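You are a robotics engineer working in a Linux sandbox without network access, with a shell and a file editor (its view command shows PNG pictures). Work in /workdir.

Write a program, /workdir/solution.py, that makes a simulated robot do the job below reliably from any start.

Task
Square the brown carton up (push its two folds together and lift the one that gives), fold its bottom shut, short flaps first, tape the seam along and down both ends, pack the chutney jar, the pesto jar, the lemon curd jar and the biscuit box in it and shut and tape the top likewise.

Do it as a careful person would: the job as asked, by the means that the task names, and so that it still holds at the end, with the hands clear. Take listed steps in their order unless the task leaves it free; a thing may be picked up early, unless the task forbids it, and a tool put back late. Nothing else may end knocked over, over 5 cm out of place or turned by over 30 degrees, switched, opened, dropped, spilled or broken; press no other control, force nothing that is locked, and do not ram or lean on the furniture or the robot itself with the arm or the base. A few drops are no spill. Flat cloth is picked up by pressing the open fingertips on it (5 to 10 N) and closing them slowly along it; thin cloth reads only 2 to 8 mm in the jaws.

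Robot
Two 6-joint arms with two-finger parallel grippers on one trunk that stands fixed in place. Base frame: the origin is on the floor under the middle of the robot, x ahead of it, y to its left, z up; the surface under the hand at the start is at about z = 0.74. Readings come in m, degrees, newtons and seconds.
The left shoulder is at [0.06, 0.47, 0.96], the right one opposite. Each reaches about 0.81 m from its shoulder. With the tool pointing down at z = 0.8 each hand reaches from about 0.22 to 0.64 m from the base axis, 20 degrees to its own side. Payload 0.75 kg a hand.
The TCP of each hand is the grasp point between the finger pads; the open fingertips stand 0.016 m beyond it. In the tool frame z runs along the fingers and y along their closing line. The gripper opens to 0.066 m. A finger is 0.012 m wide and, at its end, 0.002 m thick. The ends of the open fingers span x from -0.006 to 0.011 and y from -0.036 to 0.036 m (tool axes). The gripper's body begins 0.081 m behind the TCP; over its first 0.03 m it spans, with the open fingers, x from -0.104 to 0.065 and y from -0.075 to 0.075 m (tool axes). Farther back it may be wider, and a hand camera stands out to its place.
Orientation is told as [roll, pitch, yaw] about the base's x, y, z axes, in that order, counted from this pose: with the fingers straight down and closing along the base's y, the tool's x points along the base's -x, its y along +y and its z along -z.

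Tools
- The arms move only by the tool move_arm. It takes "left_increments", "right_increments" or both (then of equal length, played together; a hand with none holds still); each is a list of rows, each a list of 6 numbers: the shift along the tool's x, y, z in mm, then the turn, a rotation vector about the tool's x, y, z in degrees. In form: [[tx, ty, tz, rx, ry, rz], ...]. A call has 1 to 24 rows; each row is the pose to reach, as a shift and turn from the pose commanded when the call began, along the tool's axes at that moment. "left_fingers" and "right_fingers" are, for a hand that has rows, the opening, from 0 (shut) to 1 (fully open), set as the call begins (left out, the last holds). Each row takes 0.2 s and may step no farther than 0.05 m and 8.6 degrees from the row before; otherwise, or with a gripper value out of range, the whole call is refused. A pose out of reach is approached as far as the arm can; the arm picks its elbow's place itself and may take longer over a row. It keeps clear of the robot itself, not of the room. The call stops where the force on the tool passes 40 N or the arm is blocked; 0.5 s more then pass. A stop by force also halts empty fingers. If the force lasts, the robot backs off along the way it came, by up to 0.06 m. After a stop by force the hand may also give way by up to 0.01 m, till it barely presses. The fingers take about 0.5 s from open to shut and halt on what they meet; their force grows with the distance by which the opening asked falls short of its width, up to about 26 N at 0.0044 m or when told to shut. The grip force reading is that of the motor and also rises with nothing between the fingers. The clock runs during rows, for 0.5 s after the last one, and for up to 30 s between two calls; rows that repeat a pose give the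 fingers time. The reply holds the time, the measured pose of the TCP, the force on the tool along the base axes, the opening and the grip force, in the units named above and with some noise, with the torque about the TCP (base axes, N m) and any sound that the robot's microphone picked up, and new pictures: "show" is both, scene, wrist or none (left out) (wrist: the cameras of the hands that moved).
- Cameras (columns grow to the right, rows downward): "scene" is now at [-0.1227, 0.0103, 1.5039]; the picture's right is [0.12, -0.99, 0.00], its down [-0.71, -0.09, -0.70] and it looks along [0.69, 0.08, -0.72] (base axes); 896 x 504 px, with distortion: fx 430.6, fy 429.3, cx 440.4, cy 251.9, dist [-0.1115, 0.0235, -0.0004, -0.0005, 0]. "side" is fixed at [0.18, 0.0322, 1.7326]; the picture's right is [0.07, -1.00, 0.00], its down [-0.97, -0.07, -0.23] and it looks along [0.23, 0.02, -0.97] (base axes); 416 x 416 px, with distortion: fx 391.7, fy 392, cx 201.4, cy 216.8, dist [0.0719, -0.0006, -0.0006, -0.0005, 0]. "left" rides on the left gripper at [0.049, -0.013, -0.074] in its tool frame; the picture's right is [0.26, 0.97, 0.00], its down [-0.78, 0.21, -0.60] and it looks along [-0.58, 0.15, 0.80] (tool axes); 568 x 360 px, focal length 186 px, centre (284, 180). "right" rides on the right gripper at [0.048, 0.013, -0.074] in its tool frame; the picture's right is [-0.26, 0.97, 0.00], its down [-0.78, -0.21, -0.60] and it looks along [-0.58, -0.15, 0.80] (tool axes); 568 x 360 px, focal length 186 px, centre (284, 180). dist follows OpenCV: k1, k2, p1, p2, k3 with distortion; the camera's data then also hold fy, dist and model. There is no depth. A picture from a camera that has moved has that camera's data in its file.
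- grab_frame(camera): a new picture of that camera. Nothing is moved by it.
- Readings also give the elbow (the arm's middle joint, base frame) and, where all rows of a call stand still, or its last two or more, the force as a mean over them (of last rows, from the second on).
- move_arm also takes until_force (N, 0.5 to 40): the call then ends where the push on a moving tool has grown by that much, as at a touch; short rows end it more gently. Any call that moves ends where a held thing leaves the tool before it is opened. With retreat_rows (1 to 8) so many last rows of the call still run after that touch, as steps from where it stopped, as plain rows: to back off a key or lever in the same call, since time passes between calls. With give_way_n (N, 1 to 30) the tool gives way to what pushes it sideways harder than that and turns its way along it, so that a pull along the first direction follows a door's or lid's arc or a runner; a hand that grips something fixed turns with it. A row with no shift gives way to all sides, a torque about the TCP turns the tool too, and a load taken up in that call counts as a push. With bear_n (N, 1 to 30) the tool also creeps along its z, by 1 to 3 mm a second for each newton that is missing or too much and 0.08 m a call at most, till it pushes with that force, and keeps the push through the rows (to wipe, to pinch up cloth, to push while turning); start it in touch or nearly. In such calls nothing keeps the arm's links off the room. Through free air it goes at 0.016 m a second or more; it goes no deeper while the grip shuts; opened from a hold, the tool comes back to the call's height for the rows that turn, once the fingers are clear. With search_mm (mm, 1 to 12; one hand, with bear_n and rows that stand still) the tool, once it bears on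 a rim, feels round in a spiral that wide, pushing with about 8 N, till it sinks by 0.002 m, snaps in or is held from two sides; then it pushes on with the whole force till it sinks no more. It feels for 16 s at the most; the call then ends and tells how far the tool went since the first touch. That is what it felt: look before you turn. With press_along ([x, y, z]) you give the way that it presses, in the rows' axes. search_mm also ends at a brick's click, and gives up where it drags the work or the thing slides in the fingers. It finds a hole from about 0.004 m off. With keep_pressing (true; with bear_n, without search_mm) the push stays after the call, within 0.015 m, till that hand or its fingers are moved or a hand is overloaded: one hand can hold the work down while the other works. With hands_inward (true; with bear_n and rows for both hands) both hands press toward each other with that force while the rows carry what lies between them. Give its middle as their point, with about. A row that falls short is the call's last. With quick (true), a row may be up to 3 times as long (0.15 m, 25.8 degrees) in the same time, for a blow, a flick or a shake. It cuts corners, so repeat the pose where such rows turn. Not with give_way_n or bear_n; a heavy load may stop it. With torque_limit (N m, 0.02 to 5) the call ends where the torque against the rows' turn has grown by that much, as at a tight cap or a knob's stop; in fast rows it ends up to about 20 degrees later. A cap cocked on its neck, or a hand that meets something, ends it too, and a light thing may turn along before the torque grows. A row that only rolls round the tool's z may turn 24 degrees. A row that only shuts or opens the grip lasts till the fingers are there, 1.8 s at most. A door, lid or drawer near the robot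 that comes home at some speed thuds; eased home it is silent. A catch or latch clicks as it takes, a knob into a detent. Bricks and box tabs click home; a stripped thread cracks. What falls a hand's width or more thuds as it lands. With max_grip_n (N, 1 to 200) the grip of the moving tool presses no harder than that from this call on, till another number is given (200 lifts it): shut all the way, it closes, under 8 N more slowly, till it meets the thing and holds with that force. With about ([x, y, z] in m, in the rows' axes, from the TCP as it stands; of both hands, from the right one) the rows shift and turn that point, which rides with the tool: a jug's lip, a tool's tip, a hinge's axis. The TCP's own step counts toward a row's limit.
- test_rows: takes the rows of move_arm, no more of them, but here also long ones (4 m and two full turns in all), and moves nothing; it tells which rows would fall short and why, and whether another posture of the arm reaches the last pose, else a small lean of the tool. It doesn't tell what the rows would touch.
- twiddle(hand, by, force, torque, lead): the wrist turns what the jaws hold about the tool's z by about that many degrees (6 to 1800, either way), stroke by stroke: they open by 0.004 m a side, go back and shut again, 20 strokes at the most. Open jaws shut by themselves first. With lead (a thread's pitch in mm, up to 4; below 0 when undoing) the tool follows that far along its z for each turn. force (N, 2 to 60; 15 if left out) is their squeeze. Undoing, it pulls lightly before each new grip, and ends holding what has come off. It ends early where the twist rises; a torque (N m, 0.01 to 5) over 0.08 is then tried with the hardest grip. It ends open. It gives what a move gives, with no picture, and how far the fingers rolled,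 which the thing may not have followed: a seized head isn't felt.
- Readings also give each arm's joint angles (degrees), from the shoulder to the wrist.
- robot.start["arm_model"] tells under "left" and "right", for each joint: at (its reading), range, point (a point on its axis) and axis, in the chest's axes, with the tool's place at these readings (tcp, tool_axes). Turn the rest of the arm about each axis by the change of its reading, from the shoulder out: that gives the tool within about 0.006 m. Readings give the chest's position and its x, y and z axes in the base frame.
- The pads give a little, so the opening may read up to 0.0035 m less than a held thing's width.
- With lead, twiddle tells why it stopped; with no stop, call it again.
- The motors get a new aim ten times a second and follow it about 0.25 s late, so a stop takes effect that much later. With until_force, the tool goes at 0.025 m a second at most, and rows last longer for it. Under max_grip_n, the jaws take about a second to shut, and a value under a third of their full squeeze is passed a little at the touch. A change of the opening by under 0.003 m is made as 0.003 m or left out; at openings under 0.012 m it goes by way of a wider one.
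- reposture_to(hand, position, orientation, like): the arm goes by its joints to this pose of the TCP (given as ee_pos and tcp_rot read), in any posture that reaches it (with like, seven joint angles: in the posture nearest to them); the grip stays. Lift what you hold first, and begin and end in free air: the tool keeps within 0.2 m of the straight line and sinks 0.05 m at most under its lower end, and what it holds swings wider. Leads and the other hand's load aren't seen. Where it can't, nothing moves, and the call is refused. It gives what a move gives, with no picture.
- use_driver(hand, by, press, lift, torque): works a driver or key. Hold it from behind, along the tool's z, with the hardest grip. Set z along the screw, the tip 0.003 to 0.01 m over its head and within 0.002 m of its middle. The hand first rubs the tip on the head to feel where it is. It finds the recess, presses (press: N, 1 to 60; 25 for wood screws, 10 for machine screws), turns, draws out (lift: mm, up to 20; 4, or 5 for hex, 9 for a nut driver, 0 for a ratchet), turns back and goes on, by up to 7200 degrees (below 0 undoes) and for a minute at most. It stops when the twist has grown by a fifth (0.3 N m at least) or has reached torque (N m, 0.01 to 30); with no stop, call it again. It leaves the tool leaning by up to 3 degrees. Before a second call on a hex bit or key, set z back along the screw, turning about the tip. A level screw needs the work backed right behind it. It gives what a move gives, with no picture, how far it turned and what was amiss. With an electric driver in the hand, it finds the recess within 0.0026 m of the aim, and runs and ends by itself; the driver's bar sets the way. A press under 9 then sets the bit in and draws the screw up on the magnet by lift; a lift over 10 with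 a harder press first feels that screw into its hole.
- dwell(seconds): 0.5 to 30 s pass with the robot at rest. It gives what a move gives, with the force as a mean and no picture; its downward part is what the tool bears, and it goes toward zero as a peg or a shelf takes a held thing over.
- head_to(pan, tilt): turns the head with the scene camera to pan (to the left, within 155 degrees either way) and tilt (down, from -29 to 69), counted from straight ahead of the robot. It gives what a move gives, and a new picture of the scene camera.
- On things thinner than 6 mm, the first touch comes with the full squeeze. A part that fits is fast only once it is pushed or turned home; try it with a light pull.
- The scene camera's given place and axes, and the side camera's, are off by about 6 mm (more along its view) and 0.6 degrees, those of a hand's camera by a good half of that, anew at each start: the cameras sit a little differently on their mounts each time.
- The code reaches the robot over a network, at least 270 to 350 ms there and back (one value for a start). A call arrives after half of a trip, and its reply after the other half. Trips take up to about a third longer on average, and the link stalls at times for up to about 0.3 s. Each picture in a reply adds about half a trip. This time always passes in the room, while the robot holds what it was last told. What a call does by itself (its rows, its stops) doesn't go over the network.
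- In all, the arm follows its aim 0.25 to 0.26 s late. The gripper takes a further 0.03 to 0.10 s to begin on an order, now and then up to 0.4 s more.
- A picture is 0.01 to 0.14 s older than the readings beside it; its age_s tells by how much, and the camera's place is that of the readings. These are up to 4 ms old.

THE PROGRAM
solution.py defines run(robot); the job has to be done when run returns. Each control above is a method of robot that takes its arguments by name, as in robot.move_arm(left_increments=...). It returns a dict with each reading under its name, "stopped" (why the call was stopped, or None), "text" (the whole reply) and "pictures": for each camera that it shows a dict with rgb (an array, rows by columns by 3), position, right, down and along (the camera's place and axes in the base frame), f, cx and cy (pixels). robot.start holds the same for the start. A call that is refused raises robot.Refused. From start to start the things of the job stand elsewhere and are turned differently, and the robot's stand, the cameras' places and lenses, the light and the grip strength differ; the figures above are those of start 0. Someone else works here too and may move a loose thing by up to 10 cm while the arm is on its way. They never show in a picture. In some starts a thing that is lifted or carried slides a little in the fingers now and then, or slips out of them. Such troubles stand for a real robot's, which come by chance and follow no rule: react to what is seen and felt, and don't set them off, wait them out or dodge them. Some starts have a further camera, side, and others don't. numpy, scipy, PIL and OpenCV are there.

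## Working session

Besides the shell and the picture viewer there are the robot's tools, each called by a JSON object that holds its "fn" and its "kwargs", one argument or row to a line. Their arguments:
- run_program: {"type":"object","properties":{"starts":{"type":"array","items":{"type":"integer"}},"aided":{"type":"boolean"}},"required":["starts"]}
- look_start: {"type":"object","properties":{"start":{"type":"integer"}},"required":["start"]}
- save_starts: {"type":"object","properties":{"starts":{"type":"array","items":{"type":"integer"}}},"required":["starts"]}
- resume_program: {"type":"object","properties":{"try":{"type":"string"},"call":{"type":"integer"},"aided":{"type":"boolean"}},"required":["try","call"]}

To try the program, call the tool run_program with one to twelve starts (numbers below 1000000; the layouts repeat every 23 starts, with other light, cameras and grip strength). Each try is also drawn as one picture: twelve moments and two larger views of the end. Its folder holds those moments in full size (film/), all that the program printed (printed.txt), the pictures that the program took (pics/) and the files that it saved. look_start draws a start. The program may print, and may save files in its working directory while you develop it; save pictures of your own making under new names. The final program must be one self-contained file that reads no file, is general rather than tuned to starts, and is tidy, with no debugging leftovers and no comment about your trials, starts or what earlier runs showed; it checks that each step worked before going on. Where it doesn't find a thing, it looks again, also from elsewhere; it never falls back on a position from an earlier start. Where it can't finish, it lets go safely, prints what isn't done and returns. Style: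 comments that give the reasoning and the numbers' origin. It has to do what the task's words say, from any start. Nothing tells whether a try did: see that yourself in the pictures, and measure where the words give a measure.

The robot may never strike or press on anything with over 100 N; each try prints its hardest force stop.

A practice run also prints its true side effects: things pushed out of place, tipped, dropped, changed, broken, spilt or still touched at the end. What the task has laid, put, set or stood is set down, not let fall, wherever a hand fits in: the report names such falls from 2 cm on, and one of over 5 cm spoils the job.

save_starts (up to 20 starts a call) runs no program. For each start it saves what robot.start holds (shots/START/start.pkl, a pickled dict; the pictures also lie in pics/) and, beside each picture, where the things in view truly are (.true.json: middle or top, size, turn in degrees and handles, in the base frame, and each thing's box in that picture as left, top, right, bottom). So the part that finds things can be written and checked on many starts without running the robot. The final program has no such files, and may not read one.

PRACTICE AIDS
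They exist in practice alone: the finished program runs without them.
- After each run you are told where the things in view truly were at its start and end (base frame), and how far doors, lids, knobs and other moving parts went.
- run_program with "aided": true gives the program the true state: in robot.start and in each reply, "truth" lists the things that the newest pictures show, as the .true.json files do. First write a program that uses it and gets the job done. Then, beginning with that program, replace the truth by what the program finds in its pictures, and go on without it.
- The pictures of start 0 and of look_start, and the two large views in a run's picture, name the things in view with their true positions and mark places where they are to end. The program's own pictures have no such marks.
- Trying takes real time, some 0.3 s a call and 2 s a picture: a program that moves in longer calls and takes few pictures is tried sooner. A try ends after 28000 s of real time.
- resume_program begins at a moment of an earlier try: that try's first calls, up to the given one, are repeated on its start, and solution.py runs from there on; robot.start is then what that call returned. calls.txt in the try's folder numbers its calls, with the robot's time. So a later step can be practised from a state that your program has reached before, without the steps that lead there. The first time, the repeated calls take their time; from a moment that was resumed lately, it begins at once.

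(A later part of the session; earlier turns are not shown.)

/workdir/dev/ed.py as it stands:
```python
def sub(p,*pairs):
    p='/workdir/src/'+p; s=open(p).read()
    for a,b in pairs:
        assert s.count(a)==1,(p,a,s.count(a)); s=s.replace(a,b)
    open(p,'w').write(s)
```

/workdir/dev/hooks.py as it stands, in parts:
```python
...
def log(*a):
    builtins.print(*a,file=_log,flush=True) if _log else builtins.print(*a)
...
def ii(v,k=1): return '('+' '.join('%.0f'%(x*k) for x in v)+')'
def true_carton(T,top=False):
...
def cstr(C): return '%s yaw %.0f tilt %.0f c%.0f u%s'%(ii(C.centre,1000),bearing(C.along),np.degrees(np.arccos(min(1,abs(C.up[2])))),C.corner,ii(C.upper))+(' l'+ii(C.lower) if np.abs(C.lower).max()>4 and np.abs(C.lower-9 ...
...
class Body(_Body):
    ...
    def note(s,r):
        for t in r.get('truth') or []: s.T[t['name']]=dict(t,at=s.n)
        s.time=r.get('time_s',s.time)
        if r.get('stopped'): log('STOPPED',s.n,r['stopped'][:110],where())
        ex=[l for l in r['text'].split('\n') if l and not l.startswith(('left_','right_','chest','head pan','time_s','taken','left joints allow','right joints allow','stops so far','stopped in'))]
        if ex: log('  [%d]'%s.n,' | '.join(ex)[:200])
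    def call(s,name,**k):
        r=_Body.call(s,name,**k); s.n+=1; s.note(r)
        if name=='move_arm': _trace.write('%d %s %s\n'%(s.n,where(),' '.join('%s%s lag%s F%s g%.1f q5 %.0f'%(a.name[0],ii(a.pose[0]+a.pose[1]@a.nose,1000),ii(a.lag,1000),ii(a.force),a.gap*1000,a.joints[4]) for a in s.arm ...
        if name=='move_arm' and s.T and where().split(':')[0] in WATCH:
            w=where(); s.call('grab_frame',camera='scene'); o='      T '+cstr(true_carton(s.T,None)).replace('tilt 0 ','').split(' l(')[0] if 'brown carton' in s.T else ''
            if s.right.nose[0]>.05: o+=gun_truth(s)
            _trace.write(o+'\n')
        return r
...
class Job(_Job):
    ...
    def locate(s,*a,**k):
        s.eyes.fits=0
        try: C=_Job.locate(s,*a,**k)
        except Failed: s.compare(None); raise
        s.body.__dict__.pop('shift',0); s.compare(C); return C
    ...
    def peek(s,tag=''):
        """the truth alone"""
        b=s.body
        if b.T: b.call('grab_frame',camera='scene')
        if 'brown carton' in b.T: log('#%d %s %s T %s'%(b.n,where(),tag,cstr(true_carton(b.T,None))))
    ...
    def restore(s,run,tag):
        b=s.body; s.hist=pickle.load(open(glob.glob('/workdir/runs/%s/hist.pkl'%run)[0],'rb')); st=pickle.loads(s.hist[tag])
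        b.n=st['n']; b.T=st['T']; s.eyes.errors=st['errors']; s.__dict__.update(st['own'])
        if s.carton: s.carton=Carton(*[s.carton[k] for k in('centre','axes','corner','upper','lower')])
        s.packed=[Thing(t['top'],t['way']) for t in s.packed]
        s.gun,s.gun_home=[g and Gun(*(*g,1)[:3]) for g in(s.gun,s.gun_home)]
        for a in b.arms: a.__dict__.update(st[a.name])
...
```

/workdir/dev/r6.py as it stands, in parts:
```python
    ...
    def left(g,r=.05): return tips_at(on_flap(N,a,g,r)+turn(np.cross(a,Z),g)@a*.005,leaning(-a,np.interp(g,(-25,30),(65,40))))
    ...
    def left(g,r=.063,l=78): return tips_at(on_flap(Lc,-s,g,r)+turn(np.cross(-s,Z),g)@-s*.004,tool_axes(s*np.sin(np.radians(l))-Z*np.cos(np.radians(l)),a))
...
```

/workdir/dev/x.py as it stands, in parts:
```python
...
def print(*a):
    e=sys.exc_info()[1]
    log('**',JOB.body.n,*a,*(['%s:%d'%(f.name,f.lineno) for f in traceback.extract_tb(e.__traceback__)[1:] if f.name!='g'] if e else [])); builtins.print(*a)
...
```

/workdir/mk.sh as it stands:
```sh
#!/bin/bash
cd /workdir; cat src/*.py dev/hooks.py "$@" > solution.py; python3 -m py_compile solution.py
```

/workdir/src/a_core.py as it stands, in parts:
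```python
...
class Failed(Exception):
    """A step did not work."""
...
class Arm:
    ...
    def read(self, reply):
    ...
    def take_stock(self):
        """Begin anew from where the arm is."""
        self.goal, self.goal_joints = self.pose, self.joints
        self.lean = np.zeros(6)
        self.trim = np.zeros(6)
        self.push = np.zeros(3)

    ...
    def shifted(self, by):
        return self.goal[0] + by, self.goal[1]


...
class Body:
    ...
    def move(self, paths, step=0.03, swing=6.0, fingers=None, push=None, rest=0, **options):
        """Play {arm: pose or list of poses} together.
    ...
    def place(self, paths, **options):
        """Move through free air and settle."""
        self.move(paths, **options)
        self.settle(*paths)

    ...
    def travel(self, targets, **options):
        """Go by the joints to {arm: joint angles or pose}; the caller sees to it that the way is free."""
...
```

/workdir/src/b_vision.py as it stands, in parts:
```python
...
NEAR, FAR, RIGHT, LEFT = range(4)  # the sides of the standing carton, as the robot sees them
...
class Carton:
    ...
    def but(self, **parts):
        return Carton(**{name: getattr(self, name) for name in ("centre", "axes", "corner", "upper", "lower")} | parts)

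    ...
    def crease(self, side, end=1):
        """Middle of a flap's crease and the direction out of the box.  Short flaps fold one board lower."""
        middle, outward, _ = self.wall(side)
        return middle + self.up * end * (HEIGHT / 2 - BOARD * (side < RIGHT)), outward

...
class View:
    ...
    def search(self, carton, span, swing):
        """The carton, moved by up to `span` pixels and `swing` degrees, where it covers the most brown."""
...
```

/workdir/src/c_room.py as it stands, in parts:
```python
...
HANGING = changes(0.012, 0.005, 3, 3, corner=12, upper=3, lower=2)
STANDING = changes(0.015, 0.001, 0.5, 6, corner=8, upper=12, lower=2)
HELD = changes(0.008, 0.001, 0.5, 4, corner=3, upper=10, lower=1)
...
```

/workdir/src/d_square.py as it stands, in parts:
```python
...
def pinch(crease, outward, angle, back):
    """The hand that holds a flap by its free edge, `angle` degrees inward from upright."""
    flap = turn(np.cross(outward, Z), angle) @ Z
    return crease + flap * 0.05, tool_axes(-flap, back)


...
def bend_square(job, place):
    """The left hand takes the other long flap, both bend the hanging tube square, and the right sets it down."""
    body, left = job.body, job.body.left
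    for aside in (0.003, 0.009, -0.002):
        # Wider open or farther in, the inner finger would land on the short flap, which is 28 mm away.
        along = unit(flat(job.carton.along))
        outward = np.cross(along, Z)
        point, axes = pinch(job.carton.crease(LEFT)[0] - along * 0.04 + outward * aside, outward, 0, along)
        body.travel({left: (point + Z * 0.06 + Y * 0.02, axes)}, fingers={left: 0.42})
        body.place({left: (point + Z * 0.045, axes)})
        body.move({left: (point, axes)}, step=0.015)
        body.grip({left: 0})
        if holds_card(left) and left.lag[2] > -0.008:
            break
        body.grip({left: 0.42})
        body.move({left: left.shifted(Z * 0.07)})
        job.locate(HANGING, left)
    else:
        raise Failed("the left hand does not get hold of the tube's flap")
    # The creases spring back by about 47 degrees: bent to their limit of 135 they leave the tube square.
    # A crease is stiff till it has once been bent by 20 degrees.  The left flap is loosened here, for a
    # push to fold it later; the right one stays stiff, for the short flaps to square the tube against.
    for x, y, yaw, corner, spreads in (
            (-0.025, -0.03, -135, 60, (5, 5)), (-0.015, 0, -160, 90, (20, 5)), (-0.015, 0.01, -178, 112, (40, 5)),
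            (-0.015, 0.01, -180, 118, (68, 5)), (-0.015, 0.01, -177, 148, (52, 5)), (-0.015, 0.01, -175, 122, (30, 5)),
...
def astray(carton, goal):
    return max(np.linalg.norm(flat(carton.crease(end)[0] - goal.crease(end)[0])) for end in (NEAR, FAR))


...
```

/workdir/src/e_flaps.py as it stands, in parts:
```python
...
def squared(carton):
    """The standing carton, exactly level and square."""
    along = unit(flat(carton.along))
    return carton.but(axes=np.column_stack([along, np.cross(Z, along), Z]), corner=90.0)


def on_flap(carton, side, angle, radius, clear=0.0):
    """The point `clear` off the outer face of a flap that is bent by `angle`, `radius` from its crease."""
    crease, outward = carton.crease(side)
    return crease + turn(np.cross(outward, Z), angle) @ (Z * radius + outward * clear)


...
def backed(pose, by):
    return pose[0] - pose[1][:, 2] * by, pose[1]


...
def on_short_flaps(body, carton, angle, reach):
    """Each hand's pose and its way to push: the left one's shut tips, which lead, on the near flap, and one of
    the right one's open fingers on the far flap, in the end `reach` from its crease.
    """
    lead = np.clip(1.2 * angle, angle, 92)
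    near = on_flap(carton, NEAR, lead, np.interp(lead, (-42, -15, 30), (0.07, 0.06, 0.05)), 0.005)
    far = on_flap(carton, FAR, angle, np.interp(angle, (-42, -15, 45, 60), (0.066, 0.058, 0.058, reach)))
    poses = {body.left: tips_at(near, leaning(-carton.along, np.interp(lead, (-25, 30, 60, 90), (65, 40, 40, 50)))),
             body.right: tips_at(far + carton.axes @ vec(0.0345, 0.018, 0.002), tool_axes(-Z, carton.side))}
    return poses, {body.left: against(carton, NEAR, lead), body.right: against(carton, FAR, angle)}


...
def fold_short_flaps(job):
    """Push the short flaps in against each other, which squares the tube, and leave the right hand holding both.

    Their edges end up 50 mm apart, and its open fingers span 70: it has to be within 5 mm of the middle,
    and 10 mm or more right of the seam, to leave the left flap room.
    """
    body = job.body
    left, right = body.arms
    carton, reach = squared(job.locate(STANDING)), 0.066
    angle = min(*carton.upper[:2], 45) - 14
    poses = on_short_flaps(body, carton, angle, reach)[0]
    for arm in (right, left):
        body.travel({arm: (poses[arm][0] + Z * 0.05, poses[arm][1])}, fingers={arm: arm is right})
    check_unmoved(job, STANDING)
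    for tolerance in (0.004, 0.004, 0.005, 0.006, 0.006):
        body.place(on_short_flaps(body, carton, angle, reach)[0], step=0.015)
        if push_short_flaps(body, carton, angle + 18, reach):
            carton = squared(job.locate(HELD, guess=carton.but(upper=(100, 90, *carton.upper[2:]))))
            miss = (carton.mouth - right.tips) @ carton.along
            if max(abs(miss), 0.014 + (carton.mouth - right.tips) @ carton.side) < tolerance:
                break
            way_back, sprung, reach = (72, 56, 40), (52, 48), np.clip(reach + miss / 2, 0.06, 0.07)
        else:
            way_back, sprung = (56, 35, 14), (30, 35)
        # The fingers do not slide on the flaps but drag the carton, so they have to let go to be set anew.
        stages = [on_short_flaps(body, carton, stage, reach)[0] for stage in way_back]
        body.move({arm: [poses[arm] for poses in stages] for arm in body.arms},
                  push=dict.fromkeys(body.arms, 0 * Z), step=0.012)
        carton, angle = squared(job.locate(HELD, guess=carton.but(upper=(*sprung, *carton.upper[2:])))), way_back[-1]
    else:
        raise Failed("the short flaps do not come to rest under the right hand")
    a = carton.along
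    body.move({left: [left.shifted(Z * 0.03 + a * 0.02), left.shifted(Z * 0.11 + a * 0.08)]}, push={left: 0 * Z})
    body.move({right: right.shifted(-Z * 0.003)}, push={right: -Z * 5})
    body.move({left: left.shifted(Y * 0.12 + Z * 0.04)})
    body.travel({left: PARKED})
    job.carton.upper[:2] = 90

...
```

View /workdir/v/m.png

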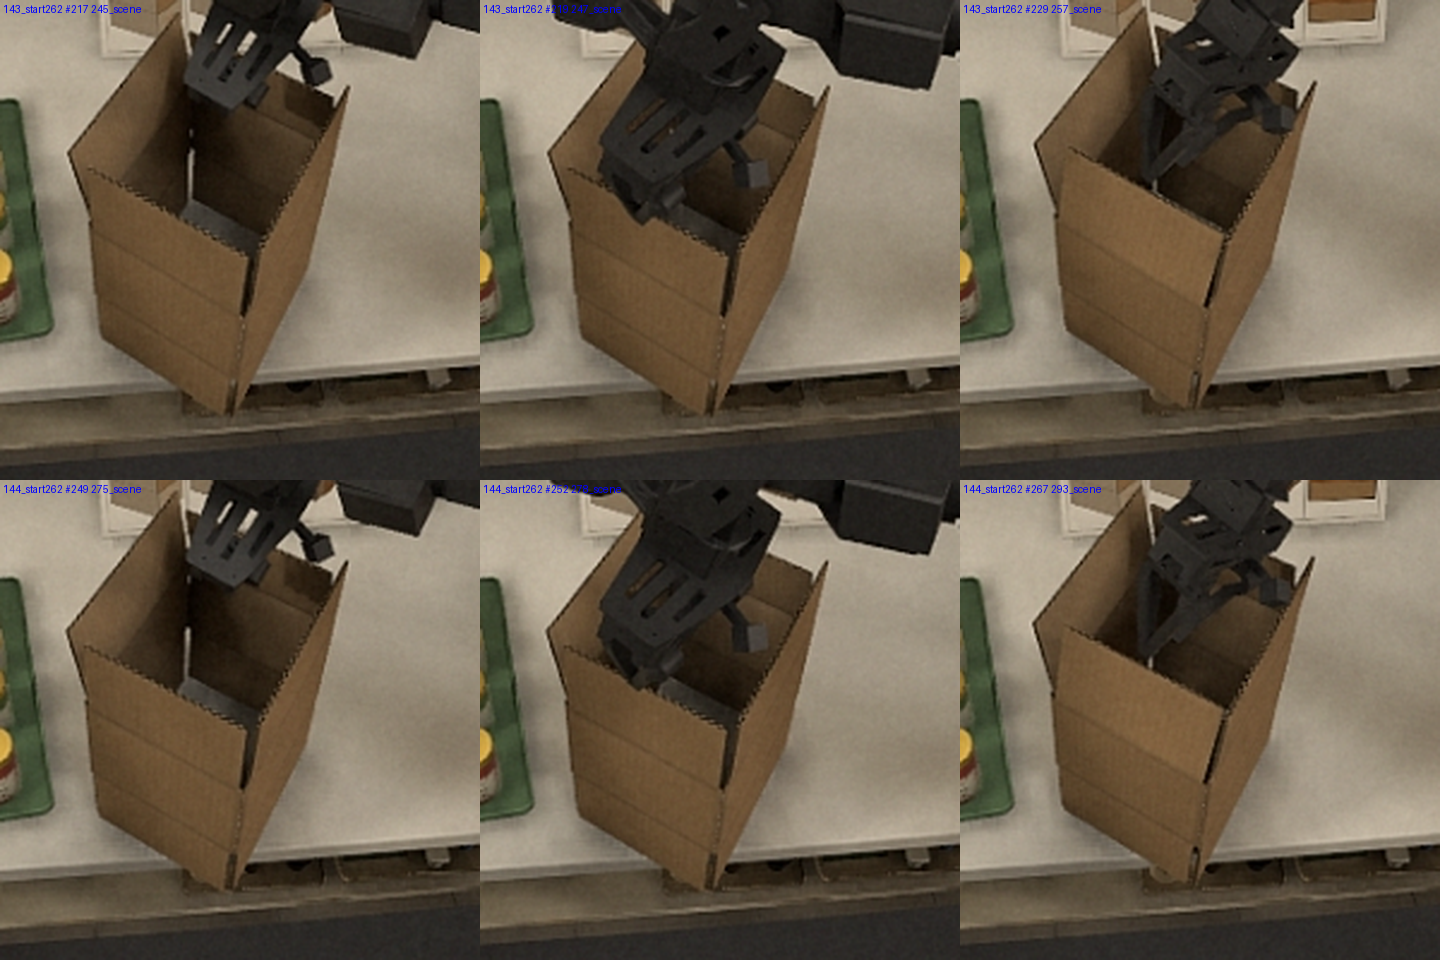

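```bash
cd /workdir && sed -n 230,267p runs/143_start262/calls.txt | awk '{printf "%s:%s:%s ", $1,$2,substr($4,1,4)}'; echo; W=210 ./TR 144_start262 274 296 | cut -c1-210; cat > dev/u14.py <<'P'
def run(robot):
    global JOB; JOB=job=Job(robot); job.restore('144_start262','fold_short_flaps'); b=job.body; b.T={}; b.note(robot.start)
    b.call('dwell',seconds=.5); b.call('grab_frame',camera='scene')
    builtins.print(cstr(true_carton(b.T,None)),*['%s tips%s F%s'%(a.name,ii(a.tips,1000),ii(a.force)) for a in b.arms])
    b.call('head_to',pan=150,tilt=-25)
P
./mk.sh dev/x.py dev/u14.py
```

```text
230:398.5:grab 231:401.5:move 232:404.7:move 233:405.1:grab 234:407.0:move 235:408.0:move 236:409.4:move 237:410.6:move 238:411.9:move 239:413.1:move 240:414.4:move 241:415.9:move 242:417.1:move 243:418.6:move 244:419.8:move 245:421.4:move 246:422.9:move 247:425.0:move 248:425.3:grab 249:426.1:grab 250:426.6:grab 251:429.7:move 252:431.0:move 253:432.3:move 254:433.5:move 255:434.8:move 256:436.0:move 257:437.5:move 258:438.7:move 259:440.1:move 260:441.4:move 261:442.8:move 262:444.1:move 263:445.5:move 264:446.7:move 265:448.8:move 266:449.1:grab 267:449.9:grab 

274 fold_short_flaps:1590 l(305 -56 965) lag(1 -0 3) F(1 -2 2) r(444 -165 972) lag(-3 3 -0) F(8 6 2) T (394 -109 866) yaw 148 c82 u(14 15 -2 -10)
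276 fold_short_flaps:1590 l(305 -58 969) lag(0 1 -1) F(-1 7 -1) r(440 -161 970) lag(1 -0 2) F(9 8 1) T (394 -109 866) yaw 148 c82 u(14 15 -2 -10)
278 fold_short_flaps:1591 l(326 -66 962) lag(-4 -1 -1) F(-4 9 -0) r(424 -151 966) lag(2 -1 2) F(11 6 2) T (396 -113 867) yaw 147 c80 u(24 25 -2 -10)
280 fold_short_flaps:1591 l(334 -78 955) lag(2 3 -5) F(-5 10 5) r(413 -146 959) lag(-1 2 0) F(9 4 3) T (395 -116 866) yaw 147 c80 u(39 38 -5 -10)
282 fold_short_flaps:1591 l(338 -83 949) lag(3 4 -6) F(-7 10 7) r(408 -143 953) lag(-3 3 -0) F(11 6 3) T (395 -117 866) yaw 147 c80 u(48 46 -8 -10)
284 fold_short_flaps:1591 l(342 -87 943) lag(5 5 -9) F(-5 4 14) r(403 -141 947) lag(-6 7 1) F(11 5 2) T (394 -119 866) yaw 146 c81 u(59 56 -11 -10)
286 fold_short_flaps:1591 l(346 -90 938) lag(3 6 -14) F(-4 2 18) r(396 -137 937) lag(-6 6 1) F(8 2 3) T (396 -121 866) yaw 146 c83 u(67 68 -12 -12)
288 fold_short_flaps:1591 l(345 -91 945) lag(1 1 -5) F(-0 2 -2) r(397 -138 939) lag(0 1 0) F(2 2 -1) T (398 -122 866) yaw 147 c85 u(58 66 -4 -12)
290 fold_short_flaps:1591 l(350 -85 921) lag(0 1 -0) F(0 -1 7) r(391 -131 937) lag(-1 2 -1) F(-0 -3 2) T (395 -117 866) yaw 144 c87 u(94 70 -2 -12)
292 fold_short_flaps:1591 l(354 -83 912) lag(-3 -1 3) F(1 -2 6) r(387 -130 920) lag(0 1 4) F(1 0 5) T (395 -118 866) yaw 144 c87 u(105 85 -2 -12)
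294 fold_short_flaps:1591 l(354 -83 911) lag(-3 -2 3) F(1 -1 6) r(386 -129 912) lag(-0 1 3) F(0 0 6) T (395 -118 866) yaw 144 c87 u(106 91 -2 -12)
```

{"fn": "resume_program", "kwargs": {
  "try": "143_start262",
  "call": 244,
  "aided": true
}}

```text
start 262: the program ran to its end; ended at 425 s after 3 calls; force stops 0; side effects: carton left bottom is still touched; carton right bottom is still touched; picture: runs/145_start262/film.png
truly, at the start (base frame, m): chutney jar middle [0.39, 0.106, 0.778], turned -92.0 degrees; brown carton inside top [0.483, -0.125, 0.818], turned -117.0 degrees; pesto jar middle [0.469, 0.115, 0.778], turned -83.0 degrees; lemon curd jar middle [0.549, 0.123, 0.778], turned -74.0 degrees; biscuit box middle [0.628, 0.132, 0.774], turned -84.0 degrees; brown carton back bottom flap middle [0.375, -0.238, 0.751], turned to 0.0 degrees (shut 90.0, open 0.0); brown carton front bottom flap middle [0.444, -0.105, 0.742], turned to 0.0 degrees (shut 90.0, open 0.0); brown carton left bottom flap middle [0.459, -0.084, 0.748], turned to 0.0 degrees (shut 90.0, open 0.0); brown carton back wall middle [0.454, -0.279, 0.751], turned to 178.0 degrees (shut 90.0, open 0.0); brown carton left wall middle [0.535, -0.123, 0.748], turned to 2.0 degrees (shut 90.0, open 0.0); pantry tray middle [0.517, 0.12, 0.746], turned -84.0 degrees; brown carton back top flap middle [0.533, -0.319, 0.751], turned to 0.0 degrees (shut 90.0, open 0.0); brown carton left top flap middle [0.61, -0.162, 0.748], turned to 0.0 degrees (shut 90.0, open 0.0); brown carton front top flap middle [0.602, -0.186, 0.742], turned to 0.0 degrees (shut 90.0, open 0.0)
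truly, at the end (base frame, m): brown carton middle [0.446, -0.105, 0.866], turned 164.0 degrees; chutney jar middle [0.39, 0.106, 0.778], turned -92.0 degrees; brown carton inside top [0.425, -0.179, 0.911], turned 164.0 degrees; pesto jar middle [0.469, 0.115, 0.778], turned -83.0 degrees; lemon curd jar middle [0.549, 0.123, 0.778], turned -74.0 degrees; biscuit box middle [0.628, 0.132, 0.774], turned -84.0 degrees; brown carton right bottom flap middle [0.297, -0.133, 0.95], turned to 13.3 degrees (shut 90.0, open 0.0); brown carton left bottom flap middle [0.47, -0.166, 0.943], turned to 39.9 degrees (shut 90.0, open 0.0); brown carton front bottom flap middle [0.45, -0.09, 0.952], turned to -24.3 degrees (shut 90.0, open 0.0); brown carton right wall middle [0.291, -0.127, 0.866], turned to 56.4 degrees (shut 90.0, open 0.0); brown carton back bottom flap middle [0.33, -0.21, 0.955], turned to -5.5 degrees (shut 90.0, open 0.0); brown carton left wall middle [0.486, -0.185, 0.866], turned to 56.4 degrees (shut 90.0, open 0.0); brown carton back wall middle [0.331, -0.206, 0.866], turned to 123.6 degrees (shut 90.0, open 0.0); brown carton right top flap middle [0.291, -0.126, 0.782], turned to -0.8 degrees (shut 90.0, open 0.0); brown carton front top flap middle [0.446, -0.105, 0.778], turned to -1.2 degrees (shut 90.0, open 0.0); brown carton back top flap middle [0.331, -0.205, 0.778], turned to 1.2 degrees (shut 90.0, open 0.0)
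truly, parts that move: brown carton back bottom flap turns from 90 (shut) to 0 (open) degrees: 0 at the start, -13.7 to 0 on the way, -5.5 at the end; brown carton front bottom flap turns from 90 (shut) to 0 (open) degrees: 0 at the start, -55.9 to 0.6 on the way, -24.3 at the end; brown carton left bottom flap turns from 90 (shut) to 0 (open) degrees: 0 at the start, -0.6 to 50.3 on the way, 39.9 at the end; brown carton back wall turns from 90 (shut) to 0 (open) degrees: 178 at the start, 45 to 178 on the way, 123.6 at the end; brown carton left wall turns from 90 (shut) to 0 (open) degrees: 2 at the start, 2 to 135 on the way, 56.4 at the end; brown carton back top flap turns from 90 (shut) to 0 (open) degrees: 0 at the start, -0.8 to 6.5 on the way, 1.2 at the end; brown carton left top flap turns from 90 (shut) to 0 (open) degrees: 0 at the start, -1.2 to 0 on the way, -1.2 at the end; brown carton front top flap turns from 90 (shut) to 0 (open) degrees: 0 at the start, -3.1 to 1.9 on the way, -1.2 at the end
(388 -156 866) yaw 164 tilt 0 c56 u(14 40 -6 -24) left tips(334 -86 917) F(1 -5 1) right tips(414 -152 963) F(-5 -6 -2)
```

```bash
cd /workdir
python3 - <<'P'
exec(open('/workdir/dev/ed.py').read())
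sub('e_flaps.py',
("""    the right one's open fingers on the far flap, in the end `reach` from its crease.
    \"\"\"
    lead = np.clip(1.2 * angle, angle, 92)
    near = on_flap(carton, NEAR, lead, np.interp(lead, (-42, -15, 30), (0.07, 0.06, 0.05)), 0.005)
""","""    the right one's open fingers on the far flap, in the end `reach` from its crease.

    A tube that is not square has its near right corner forward: pushed toward that corner, it is turned square.
    \"\"\"
    lead, aside = np.clip(1.2 * angle, angle, 92), np.interp(carton.corner, (80, 87), (0.03, 0))
    carton = squared(carton)
    near = on_flap(carton, NEAR, lead, np.interp(lead, (-42, -15, 30), (0.07, 0.06, 0.05)), 0.005) + carton.side * aside
"""),
("""    carton, reach = squared(job.locate(STANDING)), 0.066
""","""    carton = first = job.locate(STANDING)
    reach = 0.066
"""),
("""            carton = squared(job.locate(HELD, guess=carton.but(upper=(100, 90, *carton.upper[2:]))))
            miss =""","""            carton = squared(job.locate(HELD, guess=squared(carton).but(upper=(100, 90, *carton.upper[2:]))))
            miss ="""),
("""        carton, angle = squared(job.locate(HELD, guess=carton.but(upper=(*sprung, *carton.upper[2:])))), way_back[-1]
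""","""        carton, angle = job.locate(STANDING, guess=carton.but(upper=(*sprung, *carton.upper[2:]))), way_back[-1]
        if abs(carton.corner - 90) > 15 or astray(carton, first) > 0.05:
            raise Failed("the tube gives way as its short flaps are pushed")
"""))
sub('d_square.py',
("""        point, axes = pinch(job.carton.crease(LEFT)[0] - along * 0.04 + outward * aside, outward, 0, along)
        body.travel({left: (point + Z * 0.06 + Y * 0.02, axes)}, fingers={left: 0.42})
        body.place({left: (point + Z * 0.045, axes)})
        body.move({left: (point, axes)}, step=0.015)
""","""        splay = min(job.carton.upper[LEFT], 0)  # once loosened, the flap stays out
        point, axes = pinch(job.carton.crease(LEFT)[0] - along * 0.04 + outward * aside, outward, splay, along)
        body.travel({left: backed((point + Y * 0.02, axes), 0.06)}, fingers={left: 0.42})
        body.place({left: backed((point, axes), 0.045)})
        body.move({left: (point, axes)}, step=0.015)
"""),
("""        body.move({left: left.shifted(Z * 0.07)})
        job.locate(HANGING, left)""","""        body.move({left: backed(left.goal, 0.07)})
        job.locate(HANGING, left)"""))
P
cat > dev/u15.py <<'P'
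WATCH=('push_short_flaps','fold_short_flaps')
def run(robot):
    global JOB; JOB=job=Job(robot); job.restore('144_start262','fold_short_flaps'); b=job.body; b.T={}; b.note(robot.start)
    b.call('dwell',seconds=.5)
    for a in b.arms: a.take_stock(); a.lost=True
    try: fold_short_flaps(job)
    except Failed as e: print(e)
    job.peek('end'); b.call('head_to',pan=150,tilt=-25)
P
./mk.sh dev/x.py dev/u15.py; grep -n "def side" -A4 src/b_vision.py; grep -n "def take_stock" -A10 src/a_core.py
python3 - <<'P'
import re,glob
# corner at the start of the bottom's short flaps and the calls that the step took, in earlier traced runs
rows=[]
for f in sorted(glob.glob('/workdir/runs/1[2-4]*/log.txt')):
    t=open(f).read(); m=re.search(r"== fold_short_flaps call (\d+).*?\n#\d+ .*?c(\d+) u.*?== \S+ call (\d+)",t,re.S)
    if m and 'T (' in m[0]: rows.append((int(m[2]),int(m[3])-int(m[1]),f.split('/')[-2]))
import collections
d=collections.defaultdict(list)
for c,n,r in rows: d[c].append(n)
for c in sorted(d): print(c,sorted(d[c]))
P
```

```text
139:    def take_stock(self):
140-        """Begin anew from where the arm is."""
141-        self.goal, self.goal_joints = self.pose, self.joints
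142-        self.lean = np.zeros(6)
143-        self.trim = np.zeros(6)
144-        self.push = np.zeros(3)
145-
146-    def lose_command(self):
147-        """The command is about the pose that is read; `lost` stays set till it is known for sure."""
148-        self.take_stock()
149-        self.sent, self.lost = self.told, True
80 [20, 22, 24, 29]
81 [18, 19, 19, 20, 20, 20, 20, 20, 20, 20, 20, 20, 20, 20, 22, 22, 22, 22, 24, 28, 29, 29, 29, 29, 29, 29, 40]
82 [18, 18, 19, 19, 19, 19, 20, 20, 20, 20, 20, 20, 20, 20, 20, 20, 20, 20, 20, 20, 20, 22, 24, 24, 27, 27, 28, 28, 29, 29, 29, 29, 37, 37, 37, 43]
83 [18, 18, 19, 19, 19, 19, 22]
```

{"fn": "resume_program", "kwargs": {
  "try": "143_start262",
  "call": 229,
  "aided": true
}}

```text
start 262: the program ran to its end; ended at 444 s after 44 calls; force stops 0; side effects: carton right bottom is still touched; carton front bottom is still touched; picture: runs/146_start262/film.png
truly, at the start (base frame, m): chutney jar middle [0.39, 0.106, 0.778], turned -92.0 degrees; brown carton inside top [0.483, -0.125, 0.818], turned -117.0 degrees; pesto jar middle [0.469, 0.115, 0.778], turned -83.0 degrees; lemon curd jar middle [0.549, 0.123, 0.778], turned -74.0 degrees; biscuit box middle [0.628, 0.132, 0.774], turned -84.0 degrees; brown carton back bottom flap middle [0.375, -0.238, 0.751], turned to 0.0 degrees (shut 90.0, open 0.0); brown carton front bottom flap middle [0.444, -0.105, 0.742], turned to 0.0 degrees (shut 90.0, open 0.0); brown carton left bottom flap middle [0.459, -0.084, 0.748], turned to 0.0 degrees (shut 90.0, open 0.0); brown carton back wall middle [0.454, -0.279, 0.751], turned to 178.0 degrees (shut 90.0, open 0.0); brown carton left wall middle [0.535, -0.123, 0.748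], turned to 2.0 degrees (shut 90.0, open 0.0); pantry tray middle [0.517, 0.12, 0.746], turned -84.0 degrees; brown carton back top flap middle [0.533, -0.319, 0.751], turned to 0.0 degrees (shut 90.0, open 0.0); brown carton left top flap middle [0.61, -0.162, 0.748], turned to 0.0 degrees (shut 90.0, open 0.0); brown carton front top flap middle [0.602, -0.186, 0.742], turned to 0.0 degrees (shut 90.0, open 0.0)
truly, at the end (base frame, m): brown carton middle [0.38, -0.073, 0.886], turned -179.0 degrees; chutney jar middle [0.39, 0.106, 0.778], turned -92.0 degrees; brown carton inside top [0.385, -0.154, 0.92], turned -179.0 degrees; pesto jar middle [0.469, 0.115, 0.778], turned -83.0 degrees; lemon curd jar middle [0.549, 0.123, 0.778], turned -74.0 degrees; biscuit box middle [0.628, 0.132, 0.774], turned -84.0 degrees; brown carton left bottom flap middle [0.446, -0.146, 0.953], turned to 21.5 degrees (shut 90.0, open 0.0); brown carton right bottom flap middle [0.262, -0.156, 0.973], turned to 10.1 degrees (shut 90.0, open 0.0); brown carton front bottom flap middle [0.389, -0.067, 0.972], turned to -26.0 degrees (shut 90.0, open 0.0); brown carton right wall middle [0.248, -0.143, 0.89], turned to 64.8 degrees (shut 90.0, open 0.0); brown carton left wall middle [0.45, -0.142, 0.87], turned to 64.8 degrees (shut 90.0, open 0.0); brown carton back bottom flap middle [0.326, -0.225, 0.962], turned to -2.1 degrees (shut 90.0, open 0.0); brown carton back wall middle [0.318, -0.212, 0.875], turned to 115.2 degrees (shut 90.0, open 0.0); brown carton right top flap middle [0.24, -0.132, 0.806], turned to 0.1 degrees (shut 90.0, open 0.0); brown carton front top flap middle [0.372, -0.061, 0.798], turned to -1.4 degrees (shut 90.0, open 0.0); brown carton left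 top flap middle [0.443, -0.131, 0.786], turned to -1.2 degrees (shut 90.0, open 0.0)
truly, parts that move: brown carton back bottom flap turns from 90 (shut) to 0 (open) degrees: 0 at the start, -10.5 to 0 on the way, -2.1 at the end; brown carton front bottom flap turns from 90 (shut) to 0 (open) degrees: 0 at the start, -55.9 to 0.6 on the way, -26 at the end; brown carton left bottom flap turns from 90 (shut) to 0 (open) degrees: 0 at the start, -0.6 to 43.3 on the way, 21.5 at the end; brown carton back wall turns from 90 (shut) to 0 (open) degrees: 178 at the start, 45 to 178 on the way, 115.2 at the end; brown carton left wall turns from 90 (shut) to 0 (open) degrees: 2 at the start, 2 to 135 on the way, 64.8 at the end; brown carton back top flap turns from 90 (shut) to 0 (open) degrees: 0 at the start, -0.8 to 2.6 on the way, -0.5 at the end; brown carton left top flap turns from 90 (shut) to 0 (open) degrees: 0 at the start, -1.2 to 0 on the way, -1.2 at the end; brown carton front top flap turns from 90 (shut) to 0 (open) degrees: 0 at the start, -4.7 to 1.9 on the way, -1.4 at the end
the tube gives way as its short flaps are pushed
```

```bash
cd /workdir && W=210 SED='s/^([0-9]+) [a-z_]+:[0-9]+/\1/' ./TR 146_start262 270 330; ./L 146 '#|\*\*|STOP' | cut -c1-170
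```

```text
270 r(437 -171 1021) lag(2 7 1) F(-7 -5 -4) T (392 -110 866) yaw 148 c80 u(14 15 -2 -12)
273 l(286 -79 1016) lag(3 -4 2) F(-2 8 0) T (392 -110 866) yaw 148 c80 u(14 15 -2 -12)
277 l(287 -83 965) lag(1 0 3) F(-1 -2 3) r(440 -165 974) lag(-0 1 -3) F(5 4 3) T (392 -110 866) yaw 148 c80 u(14 15 -2 -12)
279 l(288 -83 965) lag(1 -0 3) F(-1 2 -1) r(439 -165 971) lag(0 1 1) F(0 1 3) T (392 -110 866) yaw 148 c80 u(14 15 -2 -12)
281 l(308 -93 961) lag(-4 -0 -0) F(-4 9 -0) r(422 -154 963) lag(2 -1 4) F(11 8 2) T (381 -137 867) yaw 164 c71 u(18 24 -4 -12)
283 l(316 -102 948) lag(2 -0 2) F(-6 12 1) r(412 -147 959) lag(-1 1 1) F(11 6 4) T (380 -136 867) yaw 175 c58 u(20 35 -9 -19)
285 l(324 -106 939) lag(0 0 4) F(-5 11 -0) r(405 -142 956) lag(-1 0 -3) F(9 6 5) T (370 -161 866) yaw -179 c52 u(13 38 -6 -25)
287 l(324 -113 934) lag(6 3 -0) F(-3 -3 12) r(401 -141 953) lag(-7 5 -5) F(9 2 8) T (369 -165 866) yaw -178 c50 u(12 42 -6 -30)
289 l(324 -117 933) lag(8 6 -9) F(-3 1 15) r(401 -141 952) lag(-12 8 -13) F(7 -1 16) T (367 -168 866) yaw -178 c49 u(12 43 -6 -32)
291 l(320 -117 935) lag(4 1 -0) F(-4 10 -2) r(405 -142 962) lag(-3 1 -9) F(-5 -6 -2) T (366 -165 868) yaw -175 tilt 1 c48 u(12 29 -7 -31)
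293 l(321 -119 933) lag(11 8 -12) F(-4 -0 16) r(401 -139 949) lag(-12 7 -14) F(7 1 17) T (364 -165 866) yaw -175 c47 u(11 42 -6 -32)
295 l(320 -118 933) lag(2 -0 2) F(-2 7 -1) r(404 -141 953) lag(-4 1 -2) F(-6 -6 0) T (366 -166 866) yaw -174 c47 u(12 34 -6 -32)
297 l(319 -121 933) lag(14 9 -15) F(-4 -3 18) r(404 -142 942) lag(-17 11 -11) F(10 0 17) T (365 -166 866) yaw -174 c46 u(10 41 -5 -32)
299 l(316 -122 934) lag(3 1 0) F(-2 10 -1) r(408 -146 946) lag(-4 3 -1) F(-5 -6 0) T (368 -168 866) yaw -173 tilt 1 c47 u(11 31 -6 -32)
301 l(316 -124 933) lag(18 12 -18) F(-5 -2 18) r(404 -145 937) lag(-18 14 -8) F(11 1 13) T (366 -166 866) yaw -173 c45 u(9 40 -5 -32)
303 l(312 -122 934) lag(4 -1 0) F(-2 10 -1) r(406 -146 942) lag(-1 1 -4) F(-6 -6 -2) T (357 -164 867) yaw -171 tilt 1 c44 u(11 24 -6 -32)
305 l(298 -90 962) lag(2 -1 1) F(3 -11 -1) r(429 -158 969) lag(-1 0 1) F(-7 -6 -2) T (349 -142 880) yaw -179 tilt 9 c64 u(10 22 -2 -26)
---- 146_start262
#269 fold_short_flaps:1587 sh(90) T (392 -110 866) yaw 148 tilt 0 c80 u(14 15 -2 -12) | d(1 -4 -2) r(-0 0 -0) c-0 u(4 1 0 0)
#276 check_unmoved:1498 sh(86) T (392 -110 866) yaw 148 tilt 0 c80 u(14 15 -2 -12) | d(2 -4 -2) r(-0 0 -0) c-0 u(4 1 -0 1)
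#309 fold_short_flaps:1608 sh(50 11 19) x3 T (349 -143 880) yaw -179 tilt 9 c64 u(10 22 -2 -26) | d(2 -7 -16) r(-7 -6 3) c14 u(20 1 -5 19)
** 309 the tube gives way as its short flaps are pushed fold_short_flaps:1610
#310 run:2627 end T (349 -143 880) yaw -179 tilt 9 c64 u(10 22 -2 -26)
06:05
```

```bash
cd /workdir
python3 - <<'P'
exec(open('/workdir/dev/ed.py').read())
sub('e_flaps.py',
("""    A tube that is not square has its near right corner forward: pushed toward that corner, it is turned square.
    \"\"\"
    lead, aside = np.clip(1.2 * angle, angle, 92), np.interp(carton.corner, (80, 87), (0.03, 0))
    carton = squared(carton)
    near = on_flap(carton, NEAR, lead, np.interp(lead, (-42, -15, 30), (0.07, 0.06, 0.05)), 0.005) + carton.side * aside
""","""    The left fingertips meet their flap within 15 degrees of head-on, where they grip: else the wall of a tube
    that is not quite square would slide off sideways under them, and the tube would collapse.
    \"\"\"
    carton, lead = squared(carton), np.clip(1.2 * angle, angle, 92)
    near = on_flap(carton, NEAR, lead, np.interp(lead, (-42, -15, 30), (0.07, 0.06, 0.05)), 0.005)
"""),
("np.interp(lead, (-25, 30, 60, 90), (65, 40, 40, 50))","np.interp(lead, (20, 50, 60, 90), (65, 40, 40, 50))"))
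P
./mk.sh dev/x.py dev/u15.py
```

```text
(no output)
```

{"fn": "resume_program", "kwargs": {
  "try": "143_start262",
  "call": 229,
  "aided": true
}}

```text
start 262: the program ran to its end; ended at 467 s after 66 calls; force stops 0; side effects: none; picture: runs/147_start262/film.png
truly, at the start (base frame, m): chutney jar middle [0.39, 0.106, 0.778], turned -92.0 degrees; brown carton inside top [0.483, -0.125, 0.818], turned -117.0 degrees; pesto jar middle [0.469, 0.115, 0.778], turned -83.0 degrees; lemon curd jar middle [0.549, 0.123, 0.778], turned -74.0 degrees; biscuit box middle [0.628, 0.132, 0.774], turned -84.0 degrees; brown carton back bottom flap middle [0.375, -0.238, 0.751], turned to 0.0 degrees (shut 90.0, open 0.0); brown carton front bottom flap middle [0.444, -0.105, 0.742], turned to 0.0 degrees (shut 90.0, open 0.0); brown carton left bottom flap middle [0.459, -0.084, 0.748], turned to 0.0 degrees (shut 90.0, open 0.0); brown carton back wall middle [0.454, -0.279, 0.751], turned to 178.0 degrees (shut 90.0, open 0.0); brown carton left wall middle [0.535, -0.123, 0.748], turned to 2.0 degrees (shut 90.0, open 0.0); pantry tray middle [0.517, 0.12, 0.746], turned -84.0 degrees; brown carton back top flap middle [0.533, -0.319, 0.751], turned to 0.0 degrees (shut 90.0, open 0.0); brown carton left top flap middle [0.61, -0.162, 0.748], turned to 0.0 degrees (shut 90.0, open 0.0); brown carton front top flap middle [0.602, -0.186, 0.742], turned to 0.0 degrees (shut 90.0, open 0.0)
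truly, at the end (base frame, m): brown carton middle [0.531, -0.073, 0.866], turned 179.0 degrees; chutney jar middle [0.39, 0.106, 0.778], turned -92.0 degrees; brown carton inside top [0.53, -0.15, 0.911], turned 179.0 degrees; pesto jar middle [0.469, 0.115, 0.778], turned -83.0 degrees; lemon curd jar middle [0.549, 0.123, 0.778], turned -74.0 degrees; biscuit box middle [0.628, 0.132, 0.774], turned -84.0 degrees; brown carton right bottom flap middle [0.416, -0.147, 0.951], turned to 11.0 degrees (shut 90.0, open 0.0); brown carton back bottom flap middle [0.489, -0.226, 0.955], turned to -7.5 degrees (shut 90.0, open 0.0); brown carton right wall middle [0.408, -0.145, 0.866], turned to 74.6 degrees (shut 90.0, open 0.0); brown carton left bottom flap middle [0.591, -0.143, 0.945], turned to 34.8 degrees (shut 90.0, open 0.0); brown carton back wall middle [0.489, -0.221, 0.866], turned to 105.4 degrees (shut 90.0, open 0.0); brown carton front bottom flap middle [0.532, -0.061, 0.953], turned to -18.9 degrees (shut 90.0, open 0.0); brown carton left wall middle [0.612, -0.15, 0.866], turned to 74.6 degrees (shut 90.0, open 0.0); brown carton right top flap middle [0.408, -0.145, 0.782], turned to -0.2 degrees (shut 90.0, open 0.0); brown carton back top flap middle [0.489, -0.22, 0.778], turned to 1.1 degrees (shut 90.0, open 0.0); brown carton front top flap middle [0.531, -0.074, 0.778], turned to 0.3 degrees (shut 90.0, open 0.0)
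truly, parts that move: brown carton back bottom flap turns from 90 (shut) to 0 (open) degrees: 0 at the start, -21.4 to 0 on the way, -7.5 at the end; brown carton front bottom flap turns from 90 (shut) to 0 (open) degrees: 0 at the start, -31.3 to 0 on the way, -18.9 at the end; brown carton left bottom flap turns from 90 (shut) to 0 (open) degrees: 0 at the start, 0 to 72.3 on the way, 34.8 at the end; brown carton back wall turns from 90 (shut) to 0 (open) degrees: 178 at the start, 99.6 to 178 on the way, 105.4 at the end; brown carton left wall turns from 90 (shut) to 0 (open) degrees: 2 at the start, 2 to 80.4 on the way, 74.6 at the end; brown carton back top flap turns from 90 (shut) to 0 (open) degrees: 0 at the start, -0.9 to 7.8 on the way, 1.1 at the end; brown carton left top flap turns from 90 (shut) to 0 (open) degrees: 0 at the start, -1.2 to 0 on the way, -1.2 at the end; brown carton front top flap turns from 90 (shut) to 0 (open) degrees: 0 at the start, -2.8 to 1.8 on the way, 0.3 at the end
the tube gives way as its short flaps are pushed
```

```bash
cd /workdir && W=210 SED='s/^([0-9]+) [a-z_]+:[0-9]+/\1/' ./TR 147_start262 276 330; ./L 147 '\*\*|STOP' | cut -c1-170
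```

```text
277 l(304 -58 965) lag(1 0 2) F(-0 0 3) r(440 -165 973) lag(-1 1 -2) F(3 4 1) T (392 -110 866) yaw 148 c80 u(14 15 -2 -12)
279 l(303 -58 965) lag(1 0 2) F(2 -5 -1) r(438 -165 972) lag(0 1 -0) F(-2 -2 -0) T (392 -110 866) yaw 148 c80 u(14 15 -2 -12)
281 l(324 -67 961) lag(-4 -1 -1) F(-3 8 2) r(421 -154 964) lag(2 -1 4) F(11 7 2) T (394 -114 866) yaw 147 c79 u(23 24 -2 -12)
283 l(335 -76 953) lag(-1 -1 -3) F(-6 11 4) r(416 -154 956) lag(-6 8 3) F(12 4 3) T (397 -131 866) yaw 147 c70 u(24 40 -7 -14)
285 l(338 -83 950) lag(3 2 -7) F(-7 13 7) r(413 -152 952) lag(-9 10 1) F(12 4 3) T (396 -133 866) yaw 147 c70 u(33 46 -11 -19)
287 l(340 -88 946) lag(5 5 -12) F(-5 2 16) r(407 -150 948) lag(-13 14 0) F(13 3 4) T (396 -134 866) yaw 147 c70 u(42 53 -16 -24)
289 l(341 -93 943) lag(8 7 -19) F(-6 5 20) r(404 -148 942) lag(-15 15 -3) F(7 -4 6) T (395 -136 866) yaw 147 c70 u(50 60 -21 -31)
291 l(338 -93 949) lag(2 0 -5) F(-1 1 -4) r(409 -151 948) lag(-5 3 -4) F(2 -1 -1) T (399 -138 866) yaw 151 c74 u(36 55 -9 -21)
293 l(342 -95 942) lag(7 8 -21) F(-2 -1 20) r(405 -148 940) lag(-17 16 -5) F(7 -4 9) T (398 -138 866) yaw 151 c75 u(50 64 -15 -28)
295 l(339 -95 952) lag(3 0 -8) F(-1 3 -3) r(409 -149 946) lag(-3 1 -4) F(-5 -5 0) T (403 -139 866) yaw 153 c76 u(33 60 -8 -21)
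297 l(342 -96 940) lag(7 9 -21) F(-3 -2 22) r(404 -147 936) lag(-17 16 -4) F(7 -3 14) T (402 -140 866) yaw 152 c77 u(51 69 -13 -30)
299 l(338 -96 951) lag(4 1 -10) F(-2 4 -2) r(407 -150 940) lag(-2 3 -2) F(-5 -6 -0) T (405 -143 866) yaw 154 c78 u(30 66 -7 -22)
301 l(340 -96 937) lag(10 9 -22) F(-6 4 24) r(405 -150 933) lag(-19 19 -4) F(7 -6 15) g63.7 T (404 -141 866) yaw 153 c80 u(49 72 -9 -29)
303 l(335 -95 943) lag(5 -1 -5) F(0 -1 -3) r(407 -151 936) lag(-1 1 -1) F(-3 -2 -1) T (407 -144 866) yaw 154 c80 u(30 70 -8 -23)
305 l(315 -64 963) lag(1 -1 0) F(2 -8 -3) r(428 -155 970) lag(0 -2 -0) F(-7 -5 -3) T (413 -143 866) yaw 153 c78 u(26 34 -8 -19)
308 l(322 -98 964) lag(-0 -0 -0) F(-1 7 1) r(443 -180 969) lag(-1 -1 1) F(8 8 2) T (436 -161 866) yaw 149 c78 u(26 35 -8 -19)
310 l(322 -98 964) lag(1 -0 -0) F(-1 7 1) r(443 -181 969) lag(-0 0 0) F(10 7 2) T (436 -162 866) yaw 149 c78 u(26 35 -8 -19)
312 l(346 -101 947) lag(-8 -5 7) F(-2 9 0) r(419 -167 959) lag(9 -6 4) F(9 8 1) T (436 -162 866) yaw 149 c78 u(26 35 -8 -19)
314 l(350 -105 940) lag(-6 -5 7) F(-5 10 -1) r(412 -167 952) lag(8 -3 4) F(8 6 1) T (436 -162 866) yaw 149 c78 u(26 35 -8 -19)
316 l(353 -110 934) lag(-3 -3 5) F(-2 6 2) r(408 -164 950) lag(4 -1 2) F(8 6 3) T (436 -161 867) yaw 149 c78 u(23 35 -8 -19)
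318 l(340 -117 919) lag(15 2 11) F(-2 -5 2) r(407 -166 950) lag(-4 5 -5) F(8 2 8) T (436 -162 866) yaw 149 c78 u(23 35 -8 -19)
320 l(348 -118 916) lag(9 2 3) F(-0 -6 0) r(399 -162 939) lag(1 3 -5) F(0 -2 3) T (455 -148 876) yaw 165 tilt 7 c75 u(9 35 -8 -19)
322 l(350 -117 911) lag(8 0 4) F(-1 -1 2) r(398 -161 918) lag(-2 3 5) F(2 1 4) T (456 -147 877) yaw 167 tilt 7 c75 u(6 35 -8 -19)
324 l(349 -117 911) lag(8 0 4) F(-1 1 2) r(398 -161 912) lag(-2 4 4) F(2 -0 4) T (457 -146 877) yaw 167 tilt 7 c75 u(5 35 -8 -19)
327 l(395 -136 950) lag(2 -1 -1) F(3 -9 -3) r(489 -177 958) lag(-1 0 -0) F(-8 -6 -3) T (510 -147 866) yaw 179 c75 u(11 35 -8 -19)
---- 147_start262
** 331 the tube gives way as its short flaps are pushed fold_short_flaps:1610
06:08
```

```bash
cd /workdir
python3 - <<'P'
exec(open('/workdir/dev/ed.py').read())
sub('e_flaps.py',
("""    carton, lead = squared(carton), np.clip(1.2 * angle, angle, 92)
    near = on_flap(carton, NEAR, lead, np.interp(lead, (-42, -15, 30), (0.07, 0.06, 0.05)), 0.005)
""","""    lead, aside = np.clip(1.2 * angle, angle, 92), np.interp(carton.corner, (82, 88), (0.025, 0))
    carton = squared(carton)
    near = on_flap(carton, NEAR, lead, np.interp(lead, (-42, -15, 30), (0.07, 0.06, 0.05)), 0.005) + carton.side * aside
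"""))
P
./mk.sh dev/x.py dev/u15.py
cat > TF <<'P'
#!/bin/bash
# TF run : compact short-flap trace
W=210 SED='s/^([0-9]+) [a-z_]+:[0-9]+/\1/; s/ F\([-0-9 ]+\)//g' ./TR $1 ${2:-278} ${3:-400}; ./L ${1%%_*} '\*\*|STOP' | cut -c1-170
P
chmod +x TF
```

```text
(no output)
```

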